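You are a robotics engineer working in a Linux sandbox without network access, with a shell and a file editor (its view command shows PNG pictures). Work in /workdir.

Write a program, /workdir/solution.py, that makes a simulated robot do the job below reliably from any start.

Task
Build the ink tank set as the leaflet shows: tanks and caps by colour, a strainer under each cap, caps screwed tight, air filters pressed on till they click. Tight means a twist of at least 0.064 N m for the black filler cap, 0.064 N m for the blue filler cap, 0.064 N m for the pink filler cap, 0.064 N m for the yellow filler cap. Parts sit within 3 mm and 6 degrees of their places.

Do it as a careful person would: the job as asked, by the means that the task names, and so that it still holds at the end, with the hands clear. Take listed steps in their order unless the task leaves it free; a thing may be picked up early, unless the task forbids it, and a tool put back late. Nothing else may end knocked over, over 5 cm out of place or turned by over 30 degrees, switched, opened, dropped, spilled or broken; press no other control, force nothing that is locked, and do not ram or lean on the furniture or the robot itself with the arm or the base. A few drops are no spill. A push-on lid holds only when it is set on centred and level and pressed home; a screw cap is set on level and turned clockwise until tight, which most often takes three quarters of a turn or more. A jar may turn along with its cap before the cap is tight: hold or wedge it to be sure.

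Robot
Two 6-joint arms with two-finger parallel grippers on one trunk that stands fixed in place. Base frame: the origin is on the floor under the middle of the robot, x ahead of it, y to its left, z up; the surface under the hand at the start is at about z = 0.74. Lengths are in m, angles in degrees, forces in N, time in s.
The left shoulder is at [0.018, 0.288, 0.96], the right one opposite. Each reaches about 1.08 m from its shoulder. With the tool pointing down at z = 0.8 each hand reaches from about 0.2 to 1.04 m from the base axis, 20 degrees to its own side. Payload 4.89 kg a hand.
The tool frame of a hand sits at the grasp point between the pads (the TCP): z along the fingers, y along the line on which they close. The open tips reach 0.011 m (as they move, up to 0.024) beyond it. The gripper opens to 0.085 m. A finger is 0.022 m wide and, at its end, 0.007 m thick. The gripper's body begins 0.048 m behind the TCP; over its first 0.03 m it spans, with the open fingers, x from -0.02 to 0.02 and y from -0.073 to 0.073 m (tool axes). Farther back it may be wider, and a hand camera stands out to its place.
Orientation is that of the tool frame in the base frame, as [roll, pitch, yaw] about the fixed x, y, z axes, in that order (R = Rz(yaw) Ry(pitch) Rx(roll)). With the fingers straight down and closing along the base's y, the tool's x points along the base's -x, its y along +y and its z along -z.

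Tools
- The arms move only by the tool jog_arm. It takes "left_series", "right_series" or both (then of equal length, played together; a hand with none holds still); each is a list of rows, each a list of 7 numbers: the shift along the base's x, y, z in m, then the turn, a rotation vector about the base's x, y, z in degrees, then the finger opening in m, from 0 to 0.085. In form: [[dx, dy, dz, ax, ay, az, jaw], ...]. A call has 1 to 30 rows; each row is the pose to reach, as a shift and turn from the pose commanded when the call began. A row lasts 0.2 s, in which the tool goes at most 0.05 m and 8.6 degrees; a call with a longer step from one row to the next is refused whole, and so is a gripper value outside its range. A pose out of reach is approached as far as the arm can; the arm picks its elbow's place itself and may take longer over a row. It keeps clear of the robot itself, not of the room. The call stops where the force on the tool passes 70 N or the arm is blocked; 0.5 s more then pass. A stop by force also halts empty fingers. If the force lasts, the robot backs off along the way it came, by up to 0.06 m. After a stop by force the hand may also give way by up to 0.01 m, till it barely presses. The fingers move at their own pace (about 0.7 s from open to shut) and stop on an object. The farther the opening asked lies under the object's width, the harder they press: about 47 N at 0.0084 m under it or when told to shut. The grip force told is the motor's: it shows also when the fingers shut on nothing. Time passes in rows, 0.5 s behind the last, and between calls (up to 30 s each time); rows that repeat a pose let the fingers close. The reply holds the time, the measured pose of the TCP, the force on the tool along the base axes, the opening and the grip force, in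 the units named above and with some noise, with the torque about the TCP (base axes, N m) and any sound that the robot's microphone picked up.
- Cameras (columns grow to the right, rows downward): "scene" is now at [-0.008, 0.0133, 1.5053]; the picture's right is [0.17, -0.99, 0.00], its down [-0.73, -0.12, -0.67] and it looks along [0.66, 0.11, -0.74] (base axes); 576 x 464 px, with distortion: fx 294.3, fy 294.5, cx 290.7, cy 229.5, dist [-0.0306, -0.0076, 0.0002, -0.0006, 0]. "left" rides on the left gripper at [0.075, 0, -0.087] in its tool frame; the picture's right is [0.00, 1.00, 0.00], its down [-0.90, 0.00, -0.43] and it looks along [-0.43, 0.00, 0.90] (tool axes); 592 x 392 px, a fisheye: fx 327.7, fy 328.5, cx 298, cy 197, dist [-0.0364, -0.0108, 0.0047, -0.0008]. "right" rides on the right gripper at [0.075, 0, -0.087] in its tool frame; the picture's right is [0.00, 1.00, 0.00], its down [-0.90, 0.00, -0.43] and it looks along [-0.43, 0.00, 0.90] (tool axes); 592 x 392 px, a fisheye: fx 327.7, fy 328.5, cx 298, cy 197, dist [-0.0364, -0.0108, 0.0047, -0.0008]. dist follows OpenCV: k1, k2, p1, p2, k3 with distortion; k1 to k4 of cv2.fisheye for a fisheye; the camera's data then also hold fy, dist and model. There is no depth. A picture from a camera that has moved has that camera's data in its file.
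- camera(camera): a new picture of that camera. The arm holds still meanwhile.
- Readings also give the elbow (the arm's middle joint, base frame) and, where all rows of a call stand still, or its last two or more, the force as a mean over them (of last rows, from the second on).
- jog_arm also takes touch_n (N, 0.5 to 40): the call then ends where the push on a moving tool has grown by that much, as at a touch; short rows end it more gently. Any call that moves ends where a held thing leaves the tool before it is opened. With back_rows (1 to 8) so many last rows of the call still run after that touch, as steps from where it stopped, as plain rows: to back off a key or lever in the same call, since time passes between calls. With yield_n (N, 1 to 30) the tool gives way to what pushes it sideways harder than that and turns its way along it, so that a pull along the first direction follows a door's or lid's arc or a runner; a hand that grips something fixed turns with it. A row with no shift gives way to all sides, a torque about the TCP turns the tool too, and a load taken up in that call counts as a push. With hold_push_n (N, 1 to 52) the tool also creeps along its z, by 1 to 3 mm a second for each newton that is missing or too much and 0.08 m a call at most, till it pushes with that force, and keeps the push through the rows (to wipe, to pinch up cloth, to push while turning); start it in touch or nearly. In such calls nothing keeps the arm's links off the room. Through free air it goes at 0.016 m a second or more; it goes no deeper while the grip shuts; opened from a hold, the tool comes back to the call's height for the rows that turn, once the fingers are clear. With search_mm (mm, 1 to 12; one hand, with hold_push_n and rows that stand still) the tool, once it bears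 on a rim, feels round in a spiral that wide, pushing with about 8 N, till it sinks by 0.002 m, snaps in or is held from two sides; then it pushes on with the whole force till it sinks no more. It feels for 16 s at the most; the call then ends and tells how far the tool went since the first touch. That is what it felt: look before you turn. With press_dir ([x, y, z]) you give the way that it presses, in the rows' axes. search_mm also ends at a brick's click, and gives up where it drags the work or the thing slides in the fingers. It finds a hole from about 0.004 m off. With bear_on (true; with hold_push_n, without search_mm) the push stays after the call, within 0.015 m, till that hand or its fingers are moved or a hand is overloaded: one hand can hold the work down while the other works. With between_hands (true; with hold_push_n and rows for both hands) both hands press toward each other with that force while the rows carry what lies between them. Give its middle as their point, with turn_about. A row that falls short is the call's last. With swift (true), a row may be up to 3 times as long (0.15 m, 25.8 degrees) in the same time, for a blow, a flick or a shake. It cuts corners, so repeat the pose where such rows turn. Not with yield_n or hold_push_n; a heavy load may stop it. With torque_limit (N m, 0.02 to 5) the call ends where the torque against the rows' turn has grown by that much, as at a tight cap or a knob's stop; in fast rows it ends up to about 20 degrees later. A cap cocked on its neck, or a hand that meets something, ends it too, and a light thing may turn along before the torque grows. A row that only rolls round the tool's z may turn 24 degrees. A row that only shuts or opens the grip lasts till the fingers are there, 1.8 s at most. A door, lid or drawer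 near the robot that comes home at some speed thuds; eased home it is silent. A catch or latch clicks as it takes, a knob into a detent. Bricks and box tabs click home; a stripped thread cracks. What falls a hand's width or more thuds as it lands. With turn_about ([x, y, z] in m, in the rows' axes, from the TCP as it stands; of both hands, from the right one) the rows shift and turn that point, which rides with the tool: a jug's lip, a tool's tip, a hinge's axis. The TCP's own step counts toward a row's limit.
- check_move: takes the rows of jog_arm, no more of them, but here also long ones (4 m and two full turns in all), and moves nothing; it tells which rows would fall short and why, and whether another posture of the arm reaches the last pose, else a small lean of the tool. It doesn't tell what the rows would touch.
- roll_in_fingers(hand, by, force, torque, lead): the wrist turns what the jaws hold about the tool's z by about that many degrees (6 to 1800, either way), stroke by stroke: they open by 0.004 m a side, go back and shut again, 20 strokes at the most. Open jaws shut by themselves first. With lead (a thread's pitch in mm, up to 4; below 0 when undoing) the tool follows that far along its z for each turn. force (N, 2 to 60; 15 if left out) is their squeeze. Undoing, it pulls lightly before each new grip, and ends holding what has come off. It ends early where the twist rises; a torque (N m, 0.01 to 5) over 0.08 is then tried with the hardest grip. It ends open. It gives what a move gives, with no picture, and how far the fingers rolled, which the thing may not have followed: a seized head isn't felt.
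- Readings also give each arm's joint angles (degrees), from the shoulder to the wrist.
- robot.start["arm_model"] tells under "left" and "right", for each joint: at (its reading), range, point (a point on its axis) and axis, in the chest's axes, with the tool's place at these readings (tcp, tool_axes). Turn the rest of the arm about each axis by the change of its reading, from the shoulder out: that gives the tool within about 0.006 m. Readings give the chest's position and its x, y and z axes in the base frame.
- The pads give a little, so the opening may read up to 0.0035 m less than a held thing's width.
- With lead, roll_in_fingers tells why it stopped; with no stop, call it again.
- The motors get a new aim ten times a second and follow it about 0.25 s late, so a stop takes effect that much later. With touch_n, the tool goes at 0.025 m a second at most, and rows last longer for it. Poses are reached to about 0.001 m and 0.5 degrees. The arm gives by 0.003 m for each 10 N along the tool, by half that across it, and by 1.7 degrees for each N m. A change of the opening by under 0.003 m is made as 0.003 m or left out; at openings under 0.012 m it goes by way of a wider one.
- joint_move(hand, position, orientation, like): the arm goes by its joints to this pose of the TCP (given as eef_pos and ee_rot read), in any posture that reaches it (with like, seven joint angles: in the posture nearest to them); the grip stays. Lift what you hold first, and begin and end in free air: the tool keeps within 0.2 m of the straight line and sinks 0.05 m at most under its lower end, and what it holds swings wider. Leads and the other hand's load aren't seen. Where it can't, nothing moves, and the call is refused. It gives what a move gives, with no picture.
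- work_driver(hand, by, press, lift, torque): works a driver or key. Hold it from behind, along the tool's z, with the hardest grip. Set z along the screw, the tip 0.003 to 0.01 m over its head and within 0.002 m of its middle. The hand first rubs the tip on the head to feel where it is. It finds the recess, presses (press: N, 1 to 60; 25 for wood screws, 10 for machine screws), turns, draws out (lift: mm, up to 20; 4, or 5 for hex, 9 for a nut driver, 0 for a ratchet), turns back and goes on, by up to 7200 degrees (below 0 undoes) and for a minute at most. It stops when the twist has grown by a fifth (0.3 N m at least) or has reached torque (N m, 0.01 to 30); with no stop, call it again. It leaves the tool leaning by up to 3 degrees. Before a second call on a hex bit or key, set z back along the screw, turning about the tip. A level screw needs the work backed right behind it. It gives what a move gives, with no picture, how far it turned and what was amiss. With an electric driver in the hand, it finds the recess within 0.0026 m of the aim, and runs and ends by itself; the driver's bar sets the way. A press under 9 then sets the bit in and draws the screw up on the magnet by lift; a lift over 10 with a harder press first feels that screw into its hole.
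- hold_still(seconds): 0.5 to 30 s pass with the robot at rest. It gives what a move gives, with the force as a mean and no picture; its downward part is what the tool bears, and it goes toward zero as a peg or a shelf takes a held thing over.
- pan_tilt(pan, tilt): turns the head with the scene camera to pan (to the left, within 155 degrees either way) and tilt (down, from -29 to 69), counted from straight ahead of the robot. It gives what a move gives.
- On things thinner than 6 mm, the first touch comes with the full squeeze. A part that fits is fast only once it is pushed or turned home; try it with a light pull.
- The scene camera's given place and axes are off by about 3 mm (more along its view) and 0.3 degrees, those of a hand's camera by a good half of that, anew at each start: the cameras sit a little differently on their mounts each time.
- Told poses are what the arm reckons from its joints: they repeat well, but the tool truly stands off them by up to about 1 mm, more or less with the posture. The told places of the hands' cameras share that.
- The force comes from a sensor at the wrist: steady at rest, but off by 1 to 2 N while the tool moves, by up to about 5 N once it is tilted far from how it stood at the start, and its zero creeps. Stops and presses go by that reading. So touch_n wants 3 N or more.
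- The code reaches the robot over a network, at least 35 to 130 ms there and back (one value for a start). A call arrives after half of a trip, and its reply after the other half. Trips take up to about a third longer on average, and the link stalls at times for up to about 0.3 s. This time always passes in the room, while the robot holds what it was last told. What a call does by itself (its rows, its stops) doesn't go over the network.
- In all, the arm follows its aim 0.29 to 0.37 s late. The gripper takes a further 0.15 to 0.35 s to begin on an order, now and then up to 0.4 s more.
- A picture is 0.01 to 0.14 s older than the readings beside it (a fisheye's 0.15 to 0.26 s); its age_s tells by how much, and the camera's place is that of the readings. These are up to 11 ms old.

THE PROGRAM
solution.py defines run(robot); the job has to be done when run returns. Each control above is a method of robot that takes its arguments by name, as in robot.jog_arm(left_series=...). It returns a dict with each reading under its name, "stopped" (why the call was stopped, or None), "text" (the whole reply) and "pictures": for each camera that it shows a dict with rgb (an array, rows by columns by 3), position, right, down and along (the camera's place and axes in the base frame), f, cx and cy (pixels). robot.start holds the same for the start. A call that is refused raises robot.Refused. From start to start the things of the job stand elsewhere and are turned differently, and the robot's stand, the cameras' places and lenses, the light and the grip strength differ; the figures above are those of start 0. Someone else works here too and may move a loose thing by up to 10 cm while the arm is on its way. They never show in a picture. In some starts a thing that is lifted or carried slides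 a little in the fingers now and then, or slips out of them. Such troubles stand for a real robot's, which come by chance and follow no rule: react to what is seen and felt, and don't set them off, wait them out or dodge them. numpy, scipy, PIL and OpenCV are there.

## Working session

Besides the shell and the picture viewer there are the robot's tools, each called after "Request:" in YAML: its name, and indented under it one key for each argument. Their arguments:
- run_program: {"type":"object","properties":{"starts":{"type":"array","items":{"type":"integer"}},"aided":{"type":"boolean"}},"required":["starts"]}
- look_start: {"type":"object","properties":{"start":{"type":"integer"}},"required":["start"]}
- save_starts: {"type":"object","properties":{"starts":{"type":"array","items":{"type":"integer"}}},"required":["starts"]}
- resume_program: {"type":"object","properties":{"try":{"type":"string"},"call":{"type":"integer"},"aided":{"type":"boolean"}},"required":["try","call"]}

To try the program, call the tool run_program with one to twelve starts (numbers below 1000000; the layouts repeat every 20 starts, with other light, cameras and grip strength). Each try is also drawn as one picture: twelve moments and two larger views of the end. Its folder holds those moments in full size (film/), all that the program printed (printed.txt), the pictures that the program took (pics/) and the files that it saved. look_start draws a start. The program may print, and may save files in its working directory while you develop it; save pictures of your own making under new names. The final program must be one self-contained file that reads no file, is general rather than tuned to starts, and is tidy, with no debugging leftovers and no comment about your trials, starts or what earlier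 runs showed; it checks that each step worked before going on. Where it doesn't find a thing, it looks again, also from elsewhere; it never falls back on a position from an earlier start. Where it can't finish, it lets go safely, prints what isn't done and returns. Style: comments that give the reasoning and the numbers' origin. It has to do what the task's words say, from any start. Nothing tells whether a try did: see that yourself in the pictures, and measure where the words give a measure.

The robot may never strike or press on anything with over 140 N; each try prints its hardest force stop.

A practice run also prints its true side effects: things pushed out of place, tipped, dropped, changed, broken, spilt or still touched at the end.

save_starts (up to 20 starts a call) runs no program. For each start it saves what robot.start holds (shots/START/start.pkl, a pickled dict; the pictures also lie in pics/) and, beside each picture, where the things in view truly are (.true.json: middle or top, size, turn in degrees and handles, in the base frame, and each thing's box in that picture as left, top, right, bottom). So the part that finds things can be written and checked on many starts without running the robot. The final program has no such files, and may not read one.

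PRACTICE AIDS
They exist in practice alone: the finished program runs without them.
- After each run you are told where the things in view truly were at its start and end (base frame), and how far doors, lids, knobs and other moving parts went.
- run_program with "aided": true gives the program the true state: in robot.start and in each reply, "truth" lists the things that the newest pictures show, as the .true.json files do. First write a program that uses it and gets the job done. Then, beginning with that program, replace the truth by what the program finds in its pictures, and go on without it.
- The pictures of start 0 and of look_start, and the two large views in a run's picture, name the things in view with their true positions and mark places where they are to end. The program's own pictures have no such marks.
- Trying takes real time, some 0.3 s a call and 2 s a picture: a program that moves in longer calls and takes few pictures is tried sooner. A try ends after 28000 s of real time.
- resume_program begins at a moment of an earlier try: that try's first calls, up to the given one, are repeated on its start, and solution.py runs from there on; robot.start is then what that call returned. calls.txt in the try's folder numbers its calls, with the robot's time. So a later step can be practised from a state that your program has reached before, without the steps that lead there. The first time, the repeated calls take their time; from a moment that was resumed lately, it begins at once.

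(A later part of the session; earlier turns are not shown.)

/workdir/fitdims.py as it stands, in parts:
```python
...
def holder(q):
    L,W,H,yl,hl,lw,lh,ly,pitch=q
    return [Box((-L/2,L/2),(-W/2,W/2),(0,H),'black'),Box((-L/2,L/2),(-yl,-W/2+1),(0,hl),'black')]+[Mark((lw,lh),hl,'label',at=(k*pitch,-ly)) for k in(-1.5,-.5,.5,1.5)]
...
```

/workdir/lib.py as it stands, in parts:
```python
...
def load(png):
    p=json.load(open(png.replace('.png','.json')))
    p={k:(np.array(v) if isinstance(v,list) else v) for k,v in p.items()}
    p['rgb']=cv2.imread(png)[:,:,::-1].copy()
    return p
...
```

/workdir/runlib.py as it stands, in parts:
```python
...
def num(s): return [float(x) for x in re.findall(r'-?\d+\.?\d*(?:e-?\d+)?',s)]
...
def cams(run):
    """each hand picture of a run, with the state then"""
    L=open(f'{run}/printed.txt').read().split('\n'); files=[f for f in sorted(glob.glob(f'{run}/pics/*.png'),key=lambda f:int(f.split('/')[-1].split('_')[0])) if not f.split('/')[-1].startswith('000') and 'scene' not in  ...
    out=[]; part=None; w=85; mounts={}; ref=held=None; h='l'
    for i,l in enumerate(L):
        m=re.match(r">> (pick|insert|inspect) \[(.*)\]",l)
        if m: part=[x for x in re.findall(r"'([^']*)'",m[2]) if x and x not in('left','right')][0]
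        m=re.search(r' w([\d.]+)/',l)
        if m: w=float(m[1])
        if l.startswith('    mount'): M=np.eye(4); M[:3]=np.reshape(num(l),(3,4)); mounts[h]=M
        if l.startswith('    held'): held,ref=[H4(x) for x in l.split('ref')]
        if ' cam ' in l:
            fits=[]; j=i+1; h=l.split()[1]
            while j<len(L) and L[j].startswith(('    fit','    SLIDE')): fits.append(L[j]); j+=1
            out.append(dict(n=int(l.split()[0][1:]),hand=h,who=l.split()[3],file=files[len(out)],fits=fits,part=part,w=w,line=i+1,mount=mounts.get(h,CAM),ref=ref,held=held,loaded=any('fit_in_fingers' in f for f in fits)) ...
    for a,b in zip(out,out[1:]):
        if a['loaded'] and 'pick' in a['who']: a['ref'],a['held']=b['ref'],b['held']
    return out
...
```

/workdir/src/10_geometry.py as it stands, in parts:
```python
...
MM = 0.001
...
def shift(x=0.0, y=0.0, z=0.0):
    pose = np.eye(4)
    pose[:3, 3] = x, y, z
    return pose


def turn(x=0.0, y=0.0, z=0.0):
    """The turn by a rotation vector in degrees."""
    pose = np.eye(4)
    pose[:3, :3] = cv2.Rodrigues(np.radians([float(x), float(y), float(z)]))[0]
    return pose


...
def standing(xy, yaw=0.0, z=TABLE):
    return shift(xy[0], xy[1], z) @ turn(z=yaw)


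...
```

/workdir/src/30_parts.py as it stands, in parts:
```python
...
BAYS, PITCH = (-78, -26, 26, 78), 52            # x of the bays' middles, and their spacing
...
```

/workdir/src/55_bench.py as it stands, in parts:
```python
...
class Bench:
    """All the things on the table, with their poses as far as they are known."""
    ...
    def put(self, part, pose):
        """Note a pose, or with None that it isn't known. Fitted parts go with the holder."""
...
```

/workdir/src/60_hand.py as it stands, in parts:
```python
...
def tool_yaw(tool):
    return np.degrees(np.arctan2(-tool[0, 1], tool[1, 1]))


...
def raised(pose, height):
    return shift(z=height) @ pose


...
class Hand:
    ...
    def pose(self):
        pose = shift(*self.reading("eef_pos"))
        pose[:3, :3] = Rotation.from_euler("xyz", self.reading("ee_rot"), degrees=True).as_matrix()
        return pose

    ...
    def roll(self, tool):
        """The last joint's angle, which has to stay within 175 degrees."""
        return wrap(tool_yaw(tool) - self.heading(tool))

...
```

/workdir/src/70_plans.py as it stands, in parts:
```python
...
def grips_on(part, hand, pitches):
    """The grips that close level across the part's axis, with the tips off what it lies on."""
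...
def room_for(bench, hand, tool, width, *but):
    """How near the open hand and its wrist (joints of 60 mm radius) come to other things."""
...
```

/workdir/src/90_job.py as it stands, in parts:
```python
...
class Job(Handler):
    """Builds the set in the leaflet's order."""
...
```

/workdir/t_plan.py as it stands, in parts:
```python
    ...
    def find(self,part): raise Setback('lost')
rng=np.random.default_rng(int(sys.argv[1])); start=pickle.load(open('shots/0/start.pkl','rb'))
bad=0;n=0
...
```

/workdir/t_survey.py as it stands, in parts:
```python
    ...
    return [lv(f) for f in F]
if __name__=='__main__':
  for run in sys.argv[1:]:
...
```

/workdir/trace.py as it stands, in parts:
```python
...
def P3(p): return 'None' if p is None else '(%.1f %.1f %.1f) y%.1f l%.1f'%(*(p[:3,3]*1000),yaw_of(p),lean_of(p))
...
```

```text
truly, at the start (base frame, m): tank holder middle [0.662, 0.178, 0.754], turned -21.0 degrees; black ink tank middle [0.661, 0.59, 0.786], turned 139.0 degrees; ink strainer middle [0.917, -0.023, 0.752], turned 168.0 degrees; blue ink tank middle [0.545, 0.31, 0.786], turned 5.0 degrees; ink strainer middle [0.713, -0.2, 0.752], turned 56.0 degrees; pink ink tank middle [0.818, 0.548, 0.786], turned 161.0 degrees; ink strainer middle [0.72, -0.117, 0.752], turned -167.0 degrees; yellow ink tank middle [0.574, 0.419, 0.786], turned 71.0 degrees; ink strainer middle [0.973, -0.135, 0.752], turned 115.0 degrees; tank cover plate middle [0.714, 0.428, 0.754], turned -101.0 degrees; black filler cap middle [0.629, -0.17, 0.752], turned -170.0 degrees; air filter middle [0.702, 0.047, 0.75], turned 41.0 degrees; blue filler cap middle [0.533, -0.258, 0.752], turned -164.0 degrees; air filter middle [0.652, -0.051, 0.75], turned -113.0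 degrees; pink filler cap middle [0.549, 0.048, 0.752], turned -42.0 degrees; air filter middle [0.673, -0.097, 0.75], turned -87.0 degrees
truly, at the end (base frame, m): tank holder middle [0.662, 0.178, 0.754], turned -21.0 degrees; black ink tank middle [0.593, 0.214, 0.794], turned -21.0 degrees; blue ink tank middle [0.641, 0.196, 0.794], turned -21.0 degrees; pink ink tank middle [0.69, 0.177, 0.794], turned -21.0 degrees; yellow ink tank middle [0.738, 0.159, 0.794], turned -21.0 degrees; tank cover plate middle [0.666, 0.186, 0.82], turned -21.0 degrees; black filler cap middle [0.589, 0.204, 0.838], turned -72.0 degrees; air filter middle [0.599, 0.231, 0.834], turned 126.0 degrees; blue filler cap middle [0.638, 0.186, 0.838], turned -50.0 degrees; air filter middle [0.648, 0.213, 0.834], turned -13.0 degrees; pink filler cap middle [0.686, 0.167, 0.838], turned 57.0 degrees; air filter middle [0.696, 0.194, 0.834], turned 11.0 degrees; yellow filler cap middle [0.734, 0.148, 0.838], turned 82.0 degrees; air filter middle [0.745, 0.176, 0.834], turned -61.0 degrees; cover rest middle [0.714, 0.428, 0.746], turned -101.0 degrees
 t1064 l travel<view_set<insert n20  -> (745.1 178.2 899.7) y69.3 l0.1 F[-0.7  0.5 -0.2] Tz-0.020 w17.6/10.2 g29 
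  #519 l cam look<look<view_set r1520
    fit confirm<sight<view_set 0.80/1209 [-0.    0.51 -0.06  0.05 -0.02 -0.03] (665.1 186.7 739.9) y-20.9 l0.1
    fit insert 1.00/20 [ 0.4  0.1 -0.   0.   0.   0. ] (738.4 158.8 748.0) y-20.9 l0.0
  #520 r1522 t1066 l travel<insert n2  -> (744.7 176.0 899.4) y69.2 l0.1 F[-0.4  0.6 -0.1] Tz0.000 w17.6/10.2 g29 
  #521 r1524 t1068 l travel<insert n8 {'touch_n': 6} -> (744.7 176.1 867.5) y69.2 l0.1 F[-0.9  0.7  0.1] Tz-0.010 w17.6/10.2 g29 
  #522 r1531 t1072 l insert n13 {'touch_n': 4} -> (745.4 176.4 857.2) y69.2 l0.1 F[-0.6  0.9  0.9] Tz-0.010 w17.6/10.2 g29 ['stopped in row 13 (left hand']
  #523 r1535 t1073 l set_jaw<let_go<insert n3  -> (745.4 176.4 857.2) y69.2 l0.1 F[-0.4  1.   0. ] Tz0.000 w29.2/29.6 g0 
  #524 r1535 t1075 l rise<insert n2  -> (745.5 176.1 892.1) y69.2 l0.1 F[-0.2  0.6 -0.4] Tz-0.040 w29.2/29.6 g0 
>> feel ['left', '', ''] cpu 82
  #525 r1536 t1076 l travel<feel<click n2  -> (745.4 176.0 892.4) y69.2 l0.1 F[-0.3  0.6 -0.5] Tz-0.040 w0.0/0.0 g34 
  #526 r1538 t1078 l travel<feel<click n4 {'touch_n': 6} -> (745.3 176.0 877.4) y69.2 l0.1 F[-1.   0.7 -0.2] Tz0.000 w0.0/0.0 g34 
  #527 r1543 t1081 l feel<click n12 {'touch_n': 4} -> (745.2 175.8 869.0) y69.1 l0.0 F[-0.9  0.5  1.4] Tz-0.020 w0.0/0.0 g36 ['stopped in row 11 (left hand']
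  #528 r1549 t1083 l feel<click n5 {'hold_push_n': 18} -> (745.7 175.6 867.2) y69.1 l0.3 F[-2.5  1.7 16. ] Tz-0.020 w0.0/0.0 g36 ['heard: snap']
  #529 r1552 t1084 l rise<feel<click n2  -> (745.0 176.3 888.2) y69.1 l0.0 F[-0.4  0.2 -0.7] Tz-0.010 w0.0/0.0 g35 
  #530 r1552 t1085 l rise<feel<click n1  -> (745.3 176.0 892.4) y69.1 l0.1 F[-0.3  0.5 -0.7] Tz-0.010 w0.0/0.0 g34 
    height -0.8
>> inspect ['left', 'air filter'] cpu 82
  #531 r1553 t1086 l travel<view_set<inspect n4  -> (752.1 194.6 892.2) y69.1 l0.0 F[-0.6  0.1  0.2] Tz0.000 w0.0/0.0 g34 
  #532 l cam look<look<view_set r1554
    fit confirm<sight<view_set 0.81/1222 [-0.25 -0.14 -0.2  -0.08 -0.   -0.03] (664.8 186.7 739.8) y-21.0 l0.1
    fit inspect 0.95/73 [-0.18 -0.6  -0.16  0.03 -0.08  0.  ] (744.5 175.5 823.8) y-21.0 l0.1
>> free_hands [] cpu 83
  #533 r1557 t1090 l withdraw n13  -> (469.0 600.0 1079.8) y-0.2 l0.4 F[-0.6  0.6 -0.6] Tz-0.040 w0.0/0.0 g34 
  #534 r1558 t1091 r withdraw n2  -> (469.9 -600.0 1080.4) y-0.0 l0.1 F[0.8 0.8 0. ] Tz-0.010 w31.9/31.9 g0 
END real 1558 cpu 83 calls 534

start 45: the program ran to its end; ended at 1291 s after 613 calls; force stops 0; side effects: none; picture: runs/015_start45/film.png
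truly, at the start (base frame, m): tank holder middle [0.804, 0.121, 0.754], turned -65.0 degrees; black ink tank middle [0.646, 0.43, 0.786], turned 163.0 degrees; ink strainer middle [0.879, -0.068, 0.752], turned -101.0 degrees; blue ink tank middle [0.6, 0.21, 0.786], turned -14.0 degrees; ink strainer middle [0.76, -0.241, 0.752], turned 30.0 degrees; pink ink tank middle [0.742, 0.499, 0.786], turned 77.0 degrees; ink strainer middle [0.82, -0.16, 0.753], turned -93.0 degrees; yellow ink tank middle [0.646, 0.344, 0.786], turned 74.0 degrees; ink strainer middle [0.897, -0.303, 0.752], turned -121.0 degrees; tank cover plate middle [0.874, 0.388, 0.754], turned -65.0 degrees; black filler cap middle [0.746, -0.187, 0.752], turned -54.0 degrees; air filter middle [0.664, -0.064, 0.75], turned 28.0 degrees; blue filler cap middle [0.636, -0.349, 0.752], turned 80.0 degrees; air filter middle [0.691, -0.131, 0.75], turned -62.0 degrees; pink filler cap middle [0.607, 0.077, 0.752], turned -147.0 degrees; air filter middle [0.763, -0.131, 0.75], turned -94.0 degrees
truly, at the end (base frame, m): tank holder middle [0.805, 0.12, 0.754], turned -65.0 degrees; black ink tank middle [0.78, 0.195, 0.794], turned -66.0 degrees; blue ink tank middle [0.802, 0.148, 0.794], turned -66.0 degrees; pink ink tank middle [0.824, 0.1, 0.794], turned -65.0 degrees; yellow ink tank middle [0.846, 0.053, 0.794], turned -65.0 degrees; tank cover plate middle [0.813, 0.123, 0.82], turned -65.0 degrees; black filler cap middle [0.77, 0.19, 0.838], turned 4.0 degrees; air filter middle [0.797, 0.202, 0.834], turned 83.0 degrees; blue filler cap middle [0.792, 0.143, 0.838], turned 134.0 degrees; air filter middle [0.819, 0.155, 0.834], turned -7.0 degrees; pink filler cap middle [0.814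, 0.096, 0.838], turned -108.0 degrees; air filter middle [0.841, 0.108, 0.834], turned -39.0 degrees; yellow filler cap middle [0.836, 0.049, 0.838], turned -163.0 degrees; air filter middle [0.862, 0.061, 0.834], turned 159.0 degrees
(812.4 123.8 739.6) y-65.4 l0.2
    fit insert 1.00/20 [ 0.23  0.01 -0.    0.    0.    0.  ] (845.0 52.7 748.0) y-65.4 l0.0
  #596 r1650 t1261 l travel<insert n2  -> (861.3 60.3 899.0) y24.5 l0.4 F[ 0.8  0.2 -0.3] Tz0.020 w17.3/10.2 g34 
  #597 r1652 t1264 l travel<insert n8 {'touch_n': 6} -> (861.9 60.2 866.4) y24.5 l0.6 F[ 0.6  0.5 -0.4] Tz0.030 w17.3/10.2 g33 
  #598 r1660 t1267 l insert n13 {'touch_n': 4} -> (862.0 60.2 856.4) y24.5 l0.6 F[0.5 0.2 0.7] Tz0.020 w17.3/10.2 g33 ['stopped in row 13 (left hand']
  #599 r1663 t1269 l set_jaw<let_go<insert n3  -> (862.0 60.2 856.4) y24.5 l0.6 F[ 0.5  0.2 -0.2] Tz0.020 w29.2/29.3 g0 
  #600 r1664 t1270 l rise<insert n2  -> (861.9 60.3 892.0) y24.5 l0.6 F[ 0.4  0.2 -0.7] Tz0.020 w29.2/29.3 g0 
>> feel ['left', '', ''] cpu 94
  #601 r1665 t1272 l travel<feel<click n2  -> (862.0 60.2 891.9) y24.5 l0.3 F[ 0.3  1.2 -0.6] Tz0.020 w0.0/0.0 g35 
  #602 r1666 t1273 l travel<feel<click n4 {'touch_n': 6} -> (862.0 60.2 878.5) y24.5 l0.3 F[ 0.7  0.  -0.3] Tz0.030 w0.0/0.0 g35 
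  #603 r1670 t1276 l feel<click n12 {'touch_n': 4} -> (862.0 59.9 868.9) y24.5 l0.3 F[0.2 0.2 0.8] Tz0.030 w0.0/0.0 g35 ['stopped in row 12 (left hand']
  #604 r1676 t1278 l feel<click n5 {'hold_push_n': 18} -> (862.4 59.6 868.5) y24.5 l0.5 F[-1.2  1.4 18.5] Tz0.030 w0.0/0.0 g35 
  #605 r1682 t1280 l feel<click n5 {'hold_push_n': 28} -> (862.5 59.6 868.2) y24.5 l0.7 F[-1.9  1.5 28.4] Tz0.030 w0.0/0.0 g34 
  #606 r1688 t1281 l feel<click n5 {'hold_push_n': 38} -> (862.9 59.6 867.1) y24.5 l0.8 F[-3.7  2.8 36.9] Tz0.040 w0.0/0.0 g35 ['heard: snap']
  #607 r1691 t1283 l rise<feel<click n2  -> (862.3 60.2 880.2) y24.5 l0.2 F[ 0.1  1.1 -0.6] Tz0.010 w0.0/0.0 g35 
  #608 r1692 t1284 l rise<feel<click n1  -> (862.1 60.1 892.4) y24.5 l0.2 F[ 0.5  0.9 -0.8] Tz0.010 w0.0/0.0 g35 
    height -0.9
>> inspect ['left', 'air filter'] cpu 94
  #609 r1693 t1285 l travel<view_set<inspect n4  -> (880.3 68.6 892.3) y24.5 l0.2 F[ 0.3  0.6 -0.7] Tz0.020 w0.0/0.0 g35 
  #610 l cam look<look<view_set r1694
    fit confirm<sight<view_set 0.72/1222 [ 0.09  0.02 -0.34 -0.3   0.    0.14] (812.5 123.7 739.7) y-65.2 l0.3
    fit inspect 0.87/77 [-0.09 -0.42  0.27 -0.09  0.03  0.  ] (861.6 60.1 824.3) y-65.2 l0.1
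>> free_hands [] cpu 95
  #611 r1697 t1290 l withdraw n17  -> (469.6 600.3 1079.8) y0.1 l0.2 F[ 1.5 -0.1 -0.3] Tz0.020 w0.0/0.0 g35 
  #612 r1699 t1291 r withdraw n2  -> (469.8 -600.2 1079.9) y-0.3 l0.3 F[0.5 0.8 0.2] Tz0.010 w40.7/40.8 g0 
END real 1698 cpu 95 calls 612
```

```bash
cd /workdir && python3 summ.py runs/015_* | cut -c1-700
```

```text
== runs/015_start34 END real 1577 cpu 119 calls 550
        at strainer None
 tan:1
  blue tank 1 t99 p1: L111 SLIDE (-0.3 -0.1 68.7) [  0.7  -0.5 179.8]
 tan:1
  yellow tank 3 t171 p2: L151 relocate
 pla:1 str:1 str:1
  strainer 2 t356 p1: L318 relocate
  strainer 3 t428 p1: L369 find; L370 survey; L433 relocate
 cap:1 cap:1
  pink cap 2 t722 p1: L606 !the pink cap isn't where it was; L640 SLIDE (-0.4 0.1 33.4) [ 0.  -0.2  0. ]
 cap:1 fil:1 fil:1
  air filter 2 t982 p1: L844 SLIDE (-0.8 0.1 30.8) [-0.2  0.2 -0. ]
  air filter 3 t1022 p1: L867 relocate

== runs/015_start35 END real 1567 cpu 89 calls 543
 tan:1
  blue tank 1 t103 p1: L81 relocate
 tan:1 tan:1
  cover plate t248 p1: L217 SLIDE (0.3 0.3 22.0) [   0.3   -0.2 -179.8]
 str:1 str:1
  strainer 2 t369 p1: L301 relocate
  strainer 3 t444 p1: L355 relocate
 cap:1 cap:1 cap:1 cap:1 fil:1 fil:1 fil:1
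  air filter 3 t980 p5: L752 relocate; L785 SLIDE (-4.0 -1.5 38.2) [-0.1  3.8 -0. ]

== runs/015_start36 END real 1678 cpu 92 calls 584

  black tank 0 t26 p1: L54 relocate
  blue tank 1 t137 p1: L103 relocate
 tan:1
  yellow tank 3 t250 p1: L181 relocate
 pla:1 str:1 str:1
  strainer 2 t438 p1: L329 relocate; L339 !the strainer isn't where it was
  strainer 3 t495 p1: L372 relocate
 cap:1
  blue cap 1 t660 p1: L480 relocate
 cap:1 cap:1 fil:1 fil:1 fil:1
  air filter 3 t1099 p7: L790 relocate; L825 SLIDE (-1.9 -0.4 34.4) [0.2 2.7 0. ]

== runs/015_start37 END real 1411 cpu 78 calls 473
 tan:1 tan:1 tan:1
  yellow tank 3 t177 p1: L135 relocate
 pla:1 str:1 str:1 str:1 str:1 cap:1 cap:1 cap:1 cap:1 fil:1 fil:1 fil:1 fil:1
== runs/015_start38 END real 1528 cpu 86 calls 533
 tan:1
  blue tank 1 t103 p1: L81 relocate
 tan:5
  yellow tank 3 t222 p1: L264 SLIDE (-0.1 0.8 70.4) [-0.  -0.2 -0. ]
  cover plate t258 p1: L306 SLIDE (-0.5 0.8 20.9) [-0.   0.1 -0.2]
 str:1 str:1 str:1
  strainer 3 t414 p1: L417 relocate
 cap:1 cap:1 cap:1
  yellow cap 3 t754 p1: L696 !there was nothing to touch
 fil:1
  air filter 1 t919 p1: L804 SLIDE (-0.4 0.8 34.7) [-0.1  0.4  0. ]
 fil:1 fil:1
== runs/015_start39 END real 1434 cpu 83 calls 512

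  black tank 0 t24 p1: L54 relocate
  blue tank 1 t130 p1: L102 relocate
  pink tank 2 t207 p1: L152 relocate
 tan:1 pla:1 str:1 str:1 str:1 str:1 cap:1 cap:1 cap:1 cap:1 fil:1 fil:1
  air filter 2 t892 p1: L695 !the air filter isn't where it was
 fil:1
== runs/015_start40 END real 1421 cpu 463 calls 430

  black tank 0 t24 p39: L54 relocate; L88 heard thud; L89 !the black tank slipped out of the fingers; L93 find; L133 SLIDE (-0.9 -0.4 56.6) [ -3.1   0.5 179.8]; L152 SLIDE (0.3 -0.3 57.3) [ -0.7   0.6 179.9]; L171 SLIDE (0.0 -0.3 56.6) [ -1.7   0.8 179.7]; L226 SLIDE (0.3 -0.3 57.5) [ -0.6   0.7 179.8]; ...19 more; L708 find; L713 relocate
  blue tank 1 t465 p0: L774 heard thud, thud; L775 !the blue tank slipped out of the fingers; L777 heard thud; L779 find; L792 survey; L855 !the blue tank can't be found; L857 find; L870 survey; ...15 more; L1323 !the blue tank can't be found; L1324 Stopped: the blue tank can't be found

== runs/015_start41 END real 604 cpu 109 calls 149
 tan:2
  blue tank 1 t104 p2: L84 relocate
  pink tank 2 t189 p0: L153 relocate; L167 heard thud; L168 !the pink tank slipped out of the fingers; L172 find; L185 relocate; L194 !the pink tank isn't where it was; L198 find; L203 relocate; ...15 more; L302 !the pink tank isn't where it was; L303 Stopped: the pink tank isn't where it was

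== runs/015_start42 END real 1456 cpu 77 calls 543

  black tank 0 t26 p1: L54 relocate; L87 SLIDE (-0.3 -0.1 75.0) [ -0.3   0.3 -90.1]
  blue tank 1 t139 p1: L120 relocate
 tan:1 tan:1 pla:1 str:1 str:1 str:1
  strainer 3 t433 p1: L354 relocate; L385 !the strainer isn't where it was; L389 relocate
 cap:1 cap:1 cap:1 cap:1 fil:1 fil:1 fil:1 fil:1
== runs/015_start43 END real 1670 cpu 87 calls 560
 tan:1
  blue tank 1 t103 p1: L81 relocate
 tan:1 tan:1 pla:1 str:1 str:1
  strainer 2 t378 p1: L285 relocate; L317 SLIDE (6.1 2.1 43.8) [-0.  18.6 -0. ]
  strainer 3 t454 p1: L352 relocate
 cap:1 cap:1 cap:1 cap:1 fil:1
  air filter 1 t919 p1: L705 !the air filter didn't click; L723 !the air filter didn't click
  air filter 2 t999 p1: L746 relocate; L778 SLIDE (-2.6 2.1 36.4) [0.1 3.1 0. ]
  air filter 3 t1087 p1: L821 relocate; L831 !the air filter isn't where it was

== runs/015_start44 END real 1558 cpu 83 calls 534

  black tank 0 t25 p1: L54 relocate; L105 SLIDE (-0.4 -0.1 68.5) [ 0.2 -0.3  0.1]
  blue tank 1 t134 p1: L118 relocate
 tan:1
  yellow tank 3 t241 p2: L228 SLIDE (-0.0 0.2 68.8) [-0.1 -0.1  0.1]
 pla:1 str:1 str:1
  strainer 2 t403 p1: L339 relocate
  strainer 3 t478 p1: L390 relocate
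 cap:1 cap:1 cap:1 cap:1 fil:1 fil:1 fil:1 fil:1
== runs/015_start45 END real 1698 cpu 95 calls 612
 tan:1 tan:1 tan:1
  yellow tank 3 t181 p1: L135 relocate
 pla:5
  strainer 0 t335 p1: L300 relocate
  strainer 1 t411 p1: L351 relocate
  strainer 2 t484 p1: L402 relocate; L412 !the strainer isn't where it was; L416 relocate
  strainer 3 t571 p1: L466 relocate
  black cap 0 t645 p1: L520 relocate
  blue cap 1 t774 p1: L599 relocate
 cap:1
  yellow cap 3 t986 p1: L735 relocate
 fil:1 fil:1 fil:1 fil:1
```

```bash
cd /workdir && export OMP_NUM_THREADS=1 && cat > t_why.py <<'E'
from runlib import *
import pickle,types,sys
def bench_from(run):
    b=Bench(); L=[l for l in open(run+'/printed.txt').read().split('\n') if l.startswith('    at ')][:len(b.parts)]
    for p,l in zip(b.parts,L):
        if 'None' in l: continue
        v=num(l); q=standing(np.array(v[:2])*MM,v[3],v[2]*MM)
        b.put(p,q@turn(x=-30) if p is b.leaflet else q); b.seen_at.append(q[:2,3])
    return b
start=pickle.load(open('shots/0/start.pkl','rb'))
if __name__=='__main__':
  for s,k in ((36,0),(39,0),(40,0),(42,0),(44,0),(35,1),(43,1)):
    j=Job(types.SimpleNamespace(start=start)); b=j.bench=bench_from('runs/015_start%d'%s); p=b.tanks[k]; h=j.left
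    goal=b.holder.pose@shift(BAYS[k]*MM,0,8*MM)
    print(s,P3(p.pose))
    for g in grips_on(p,h,[0]):
        t=p.pose@g.tool; u=raised(goal@g.tool,.02)
        print('   yaw %.0f pick roll %.0f room %.0f | goal roll %.0f room %.0f'%(tool_yaw(g.tool),h.roll(t),room_for(b,h,t,g.width,p)*1000,h.roll(u),room_for(b,h,u,g.width,p,b.holder)*1000))
E
python3 t_why.py; sed -n 54,135p runs/015_start40/printed.txt | cut -c1-200
```

```text
36 (512.9 401.4 740.0) yaw -26.00 lean 0.00
   yaw -0 pick roll -41 room 67 | goal roll 12 room 47
   yaw 90 pick roll 49 room 29 | goal roll 102 room 49
   yaw 180 pick roll 139 room 49 | goal roll -168 room -inf
   yaw -90 pick roll -131 room 29 | goal roll -78 room 49
39 (513.8 441.9 740.0) yaw -130.20 lean 0.00
   yaw 90 pick roll -60 room 5 | goal roll -12 room 69
   yaw -90 pick roll 120 room 5 | goal roll 168 room -inf
40 (629.6 549.1 740.0) yaw 96.50 lean 0.00
   yaw 90 pick roll 161 room 37 | goal roll 11 room 61
   yaw -90 pick roll -19 room 37 | goal roll -169 room -inf
42 (545.1 521.9 740.0) yaw 175.70 lean 0.00
   yaw -0 pick roll 148 room 11 | goal roll -161 room 85
   yaw 90 pick roll -122 room 51 | goal roll -71 room 91
   yaw 180 pick roll -32 room 11 | goal roll 19 room 90
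   yaw -90 pick roll 58 room 49 | goal roll 109 room 91
44 (659.7 588.9 740.0) yaw 138.30 lean 0.00
   yaw 0 pick roll 110 room 62 | goal roll -13 room 5
   yaw 90 pick roll -160 room 46 | goal roll 77 room 8
   yaw 180 pick roll -70 room 62 | goal roll 167 room 5
   yaw -90 pick roll 20 room 46 | goal roll -103 room 8
35 (627.9 324.7 740.0) yaw 99.30 lean 0.00
   yaw 0 pick roll 95 room 42 | goal roll -161 room 119
   yaw 90 pick roll -175 room -inf | goal roll -71 room 135
   yaw 180 pick roll -85 room 42 | goal roll 19 room 119
   yaw -90 pick roll 5 room 20 | goal roll 109 room 135
43 (660.5 391.9 740.0) yaw 97.10 lean 0.00
   yaw 0 pick roll 87 room 25 | goal roll 62 room 82
   yaw 90 pick roll 177 room -inf | goal roll 152 room 87
   yaw 180 pick roll -93 room 25 | goal roll -118 room 82
   yaw -90 pick roll -3 room 38 | goal roll -28 room 87
>> relocate ['black tank'] cpu 66
>> pick ['black tank', ''] cpu 66
  #27 r383 t68 l travel<pick<relocate n12  -> (629.4 548.5 889.5) y6.4 l0.1 F[ 0.1 -0.4  0.9] Tz0.000 w48.5/48.0 g0 
  #28 r384 t70 l travel<pick<relocate n6 {'touch_n': 6} -> (629.7 548.9 865.6) y6.5 l0.1 F[-0.2 -0.1  1.2] Tz0.020 w48.5/48.0 g0 
  #29 l cam look<pick<relocate r385
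    fit confirm<sight<pick 0.98/247 [-1.62  0.45 -0.06  0.04 -0.12  0.11] (629.3 547.4 739.9) y96.6 l0.2
  #30 r385 t71 l pick<relocate<fetch n1  -> (629.9 547.0 865.6) y6.5 l0.1 F[ 0.2 -0.1  0.9] Tz0.010 w48.5/48.0 g0 
  #31 r387 t74 l pick<relocate<fetch n15 {'touch_n': 5} -> (629.6 547.1 809.4) y6.5 l0.1 F[0.  0.  0.6] Tz0.010 w48.5/48.0 g0 
  #32 r388 t77 l set_jaw<pick<relocate n3  -> (629.6 547.0 809.5) y6.5 l0.1 F[ 0.1 -0.4  0.8] Tz0.010 w35.9/30.0 g22 
  #33 l cam look<pick<relocate r389
    fit fit_in_fingers<pick<relocate 0.93/185 [-0.33  0.08 -0.81  0.91 -0.17  0.04] (629.3 546.9 739.1) y96.6 l1.0
  #34 r391 t79 l pick<relocate<fetch n5  -> (629.2 547.1 865.5) y6.5 l0.1 F[-0.5  0.1  0. ] Tz-0.020 w35.9/30.0 g22 
    held (-0.1 -0.4 69.6) [ -0.1  -0.  -90.1] ref (0.3 -0.2 70.4) [ -1.    0.5 -90.1]
>> set_down ['left'] cpu 66
  #35 r393 t82 l travel<set_down<relocate n13  -> (821.8 220.2 937.0) y-5.0 l0.3 F[-0.6  0.2  0.3] Tz-0.010 w35.9/30.0 g22 
  #36 l cam look<look<set_down r394
  #37 r395 t83 l travel<set_down<relocate n2  -> (821.8 220.3 936.7) y-4.9 l0.3 F[-0.6  0.3  0.5] Tz0.000 w35.9/30.0 g23 
  #38 r399 t89 l travel<set_down<relocate n25 {'touch_n': 6} -> (822.1 220.6 819.7) y-4.9 l0.1 F[0.2 0.  1.1] Tz0.020 w35.9/30.0 g23 
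  #39 r401 t92 l set_down<relocate<fetch n16 {'touch_n': 4} -> (822.4 220.6 809.2) y-4.9 l0.1 F[ 0.5 -0.1  1.5] Tz0.010 w35.9/30.0 g22 ['stopped in row 13 (left hand']
  #40 r402 t94 l set_jaw<let_go<set_down n3  -> (822.4 220.6 809.3) y-4.9 l0.1 F[0.1 0.  1.2] Tz0.020 w48.1/47.9 g0 
  #41 r403 t95 l rise<set_down<relocate n4  -> (821.9 220.7 889.5) y-4.9 l0.1 F[ 0.  -0.1  0.1] Tz0.010 w48.1/47.9 g0 
>> pick ['black tank', ''] cpu 67
  #42 r405 t99 l travel<pick<fetch n13  -> (822.4 220.2 884.9) y-94.9 l0.2 F[-0.1 -0.4  1.1] Tz-0.020 w68.0/68.0 g0 
  #43 r405 t101 l travel<pick<fetch n6 {'touch_n': 6} -> (822.2 220.0 862.0) y-94.8 l0.2 F[-0.3 -0.1  1.1] Tz0.010 w68.0/68.0 g0 
  #44 l cam look<pick<fetch r406
    fit confirm<sight<pick 0.94/253 [ 1.15  0.4  -0.18 -0.02 -0.05 -0.1 ] (821.9 220.9 739.8) y85.0 l0.1
  #45 r407 t102 l pick<fetch n1  -> (822.3 221.1 862.3) y-94.8 l0.2 F[-0.1 -0.3  0.5] Tz0.000 w68.0/68.0 g0 
  #46 r408 t105 l pick<fetch n15 {'touch_n': 5} -> (821.5 221.1 805.9) y-94.8 l0.2 F[-0.3 -0.5  0.8] Tz0.010 w68.0/68.0 g0 
  #47 r409 t107 l set_jaw<pick<fetch n3  -> (821.4 221.2 806.0) y-94.8 l0.1 F[-0.4 -0.3  1.3] Tz0.020 w56.0/50.0 g25 
  #48 l cam look<pick<fetch r411
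    fit fit_in_fingers<pick<fetch 0.96/168 [-0.1   0.46 -0.91 -0.07 -0.75  0.16] (820.9 220.9 738.9) y85.2 l0.8
  #49 r412 t109 l pick<fetch n5  -> (821.6 220.7 861.6) y-94.9 l0.4 F[-0.2 -0.7 -0.3] Tz0.010 w56.0/50.0 g22 
    held (-0.3 -0.4 66.2) [  -0.2   -0.2 -180. ] ref (-0.2 -0.3 67.1) [  -1.4   -0.3 -180. ]
>> insert ['left', 'black tank', '', 0] cpu 67
  #50 r414 t111 l travel<view_set<insert n28  -> (774.8 243.5 934.3) y-35.1 l0.2 F[-0.1 -0.2  1. ] Tz-0.010 w48.8/50.0 g0 ['heard: thud', 'stopped in row 10 (left hand): the held thing left the tool; 
Again, since the black tank slipped out of the fingers
>> free_hands [] cpu 67
  #51 r415 t113 l set_jaw<let_go<free_hands n3  -> (774.7 243.5 934.5) y-35.2 l0.2 F[ 0.  -0.2  0.8] Tz-0.010 w60.8/60.8 g0 
  #52 r415 t114 l rise<free_hands n1  -> (774.7 243.5 934.5) y-35.2 l0.2 F[0.  0.1 1. ] Tz-0.010 w60.8/60.8 g0 
>> find ['black tank'] cpu 67
  #53 r416 t117 l travel<find<fetch n8  -> (774.5 243.4 999.7) y-3.6 l15.0 F[0.  0.1 0.3] Tz0.020 w84.7/85.0 g0 
  #54 l cam look<look<find r417
>> locate [''] cpu 67
    at black tank (791.3 241.9 740.0) y126.7 l0.2
>> pick ['black tank', ''] cpu 69
  #55 r421 t122 l travel<pick<fetch n8  -> (791.5 241.9 884.6) y-53.2 l0.2 F[ 0.  -0.2  1.2] Tz0.010 w68.0/68.0 g0 
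  #56 r422 t123 l travel<pick<fetch n6 {'touch_n': 6} -> (791.7 241.8 862.5) y-53.2 l0.1 F[-0.6  0.1  1.3] Tz0.000 w68.0/68.0 g0 
  #57 l cam look<pick<fetch r423
    fit confirm<sight<pick 0.97/253 [-0.5  -0.05 -0.21 -0.04 -0.02  0.05] (791.6 241.6 739.8) y126.8 l0.2
  #58 r424 t124 l pick<fetch n1  -> (791.7 241.8 862.6) y-53.2 l0.1 F[-0.1  0.   1.1] Tz0.000 w68.0/68.0 g0 
  #59 r425 t128 l pick<fetch n15 {'touch_n': 5} -> (791.5 241.4 805.0) y-53.2 l0.1 F[-0.2  0.1  1.2] Tz0.010 w68.0/68.0 g0 
  #60 r427 t131 l set_jaw<pick<fetch n3  -> (791.5 241.3 805.2) y-53.2 l0.1 F[-0.1 -0.4  1.5] Tz0.010 w56.0/50.0 g22 
  #61 l cam look<pick<fetch r428
    fit fit_in_fingers<pick<fetch 0.96/168 [-0.22  0.42 -1.46 -0.02 -0.66  0.12] (791.3 241.1 738.3) y126.9 l0.9
  #62 r429 t132 l pick<fetch n5  -> (791.4 241.1 862.7) y-53.2 l0.1 F[ 0.  -0.6  0.1] Tz-0.010 w56.0/50.0 g23 
    held (0.3 -0.3 65.4) [  0.2   0.2 179.9] ref (-0.2 -0.3 66.9) [  1.2   0.2 179.9]
>> insert ['left', 'black tank', '', 0] cpu 69
  #63 r433 t138 l travel<view_set<insert n23  -> (671.7 293.1 933.0) y96.0 l0.1 F[-0.1 -0.3  0.4] Tz0.010 w56.0/50.0 g22 
  #64 l cam look<look<view_set r435
    fit confirm<sight<view_set 0.95/166 [ 0.66 -0.54  0.04 -0.07  0.07 -0.17] (686.3 155.5 740.0) y-84.1 l0.1
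  #65 r436 t139 l travel<insert n3  -> (677.9 232.8 933.3) y96.0 l0.1 F[0.3 0.  0.4] Tz0.010 w56.0/50.0 g22 
  #66 r439 t144 l travel<insert n21 {'touch_n': 6} -> (677.9 233.0 837.9) y96.0 l0.1 F[-0.1 -0.3  1. ] Tz0.010 w56.0/50.0 g22 
  #67 r443 t149 l insert n25 {'touch_n': 4} -> (678.3 233.4 817.6) y95.7 l0.0 F[0.1 0.  1.3] Tz0.010 w56.0/50.0 g22 ['stopped in row 20 (left hand']
  #68 l cam look<look<insert r444
    fit fit_in_fingers<look<insert 0.49/175 [-4.61  0.21  2.52 -0.17  6.84  0.08] (678.3 238.3 753.2) y-84.1 l6.1
    fit fit_in_fingers<look<insert 0.66/178 [ 0.51  0.13  2.06  0.08 -0.21  0.  ] (678.8 233.2 746.8) y-84.2 l1.0
    fit fit_in_fingers<look<insert 0.66/178 [ 0.6   0.12  8.01  0.1  -0.26  0.02] (678.8 233.1 746.7) y-84.2 l1.0
    fit fit_in_fingers<look<insert 0.75/146 [ 4.84  0.02  8.77 -0.23  2.07  0.04] (678.5 234.9 759.6) y-84.1 l1.3
    fit fit_in_fingers<look<insert 0.66/178 [-5.1   0.17 -3.84  0.1  -0.62  0.11] (678.8 232.7 746.8) y-84.1 l1.4
    fit fit_in_fingers<look<insert 0.46/175 [ 8.81  0.22  0.51 -0.16 -8.64  0.05] (678.3 239.2 751.0) y-84.1 l5.6
    fit fit_in_fingers<look<insert 0.41/188 [ 6.59  0.13  3.78 -0.18 -5.75  0.06] (678.0 240.5 748.7) y-84.1 l8.5
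    fit fit_in_fingers<look<insert 0.41/189 [ 5.06  0.    8.94  0.07 -6.06  0.04] (677.9 240.7 748.1) y-84.1 l8.2
    fit fit_in_fingers<look<insert 0.47/176 [14.49  0.2   1.56 -0.15 -8.64  0.01] (678.2 239.4 750.6) y-84.1 l5.6
    fit fit_in_fingers<look<insert 0.42/189 [ 2.33  0.21 -2.95 -0.16 -5.47  0.04] (678.1 240.3 749.2) y-84.1 l8.8
    fit fit_in_fingers<look<insert 0.33/150 [-0.15 -0.08 -2.63  0.04 -4.11 -0.02] (680.0 218.9 750.0) y-84.2 l19.9
    fit fit_in_fingers<look<insert 0.44/176 [-2.69  0.04  0.07  0.1   5.39  0.15] (679.8 222.1 745.9) y-84.0 l10.4
    fit fit_in_fingers<look<insert 0.40/166 [-2.29 -0.18  3.67  0.17  4.44  0.05] (679.5 222.6 743.5) y-84.1 l11.3
    fit fit_in_fingers<look<insert 0.21/151 [ 0.3  -0.15 -0.64  0.06  3.86 -0.02] (679.3 225.0 752.0) y-84.2 l11.9
    fit fit_in_fingers<look<insert 0.28/176 [-2.6   0.07 -5.    0.08 -0.45  0.09] (680.5 214.7 747.0) y-84.1 l16.2
    SLIDE black tank (0.3 -0.3 65.4) [  0.2   0.2 179.9] -> (-0.9 -0.4 56.6) [ -3.1   0.5 179.8]
  #69 r446 t150 l insert n3  -> (677.5 234.0 828.0) y95.8 l2.0 F[-0.1  1.1  0.4] Tz0.030 w56.0/50.0 g22 
  #70 r448 t153 l insert n24 {'touch_n': 4} -> (677.5 234.0 818.1) y95.8 l2.1 F[-0.4 -0.1  1.2] Tz0.030 w56.0/50.0 g22 ['stopped in row 11 (left hand']
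```

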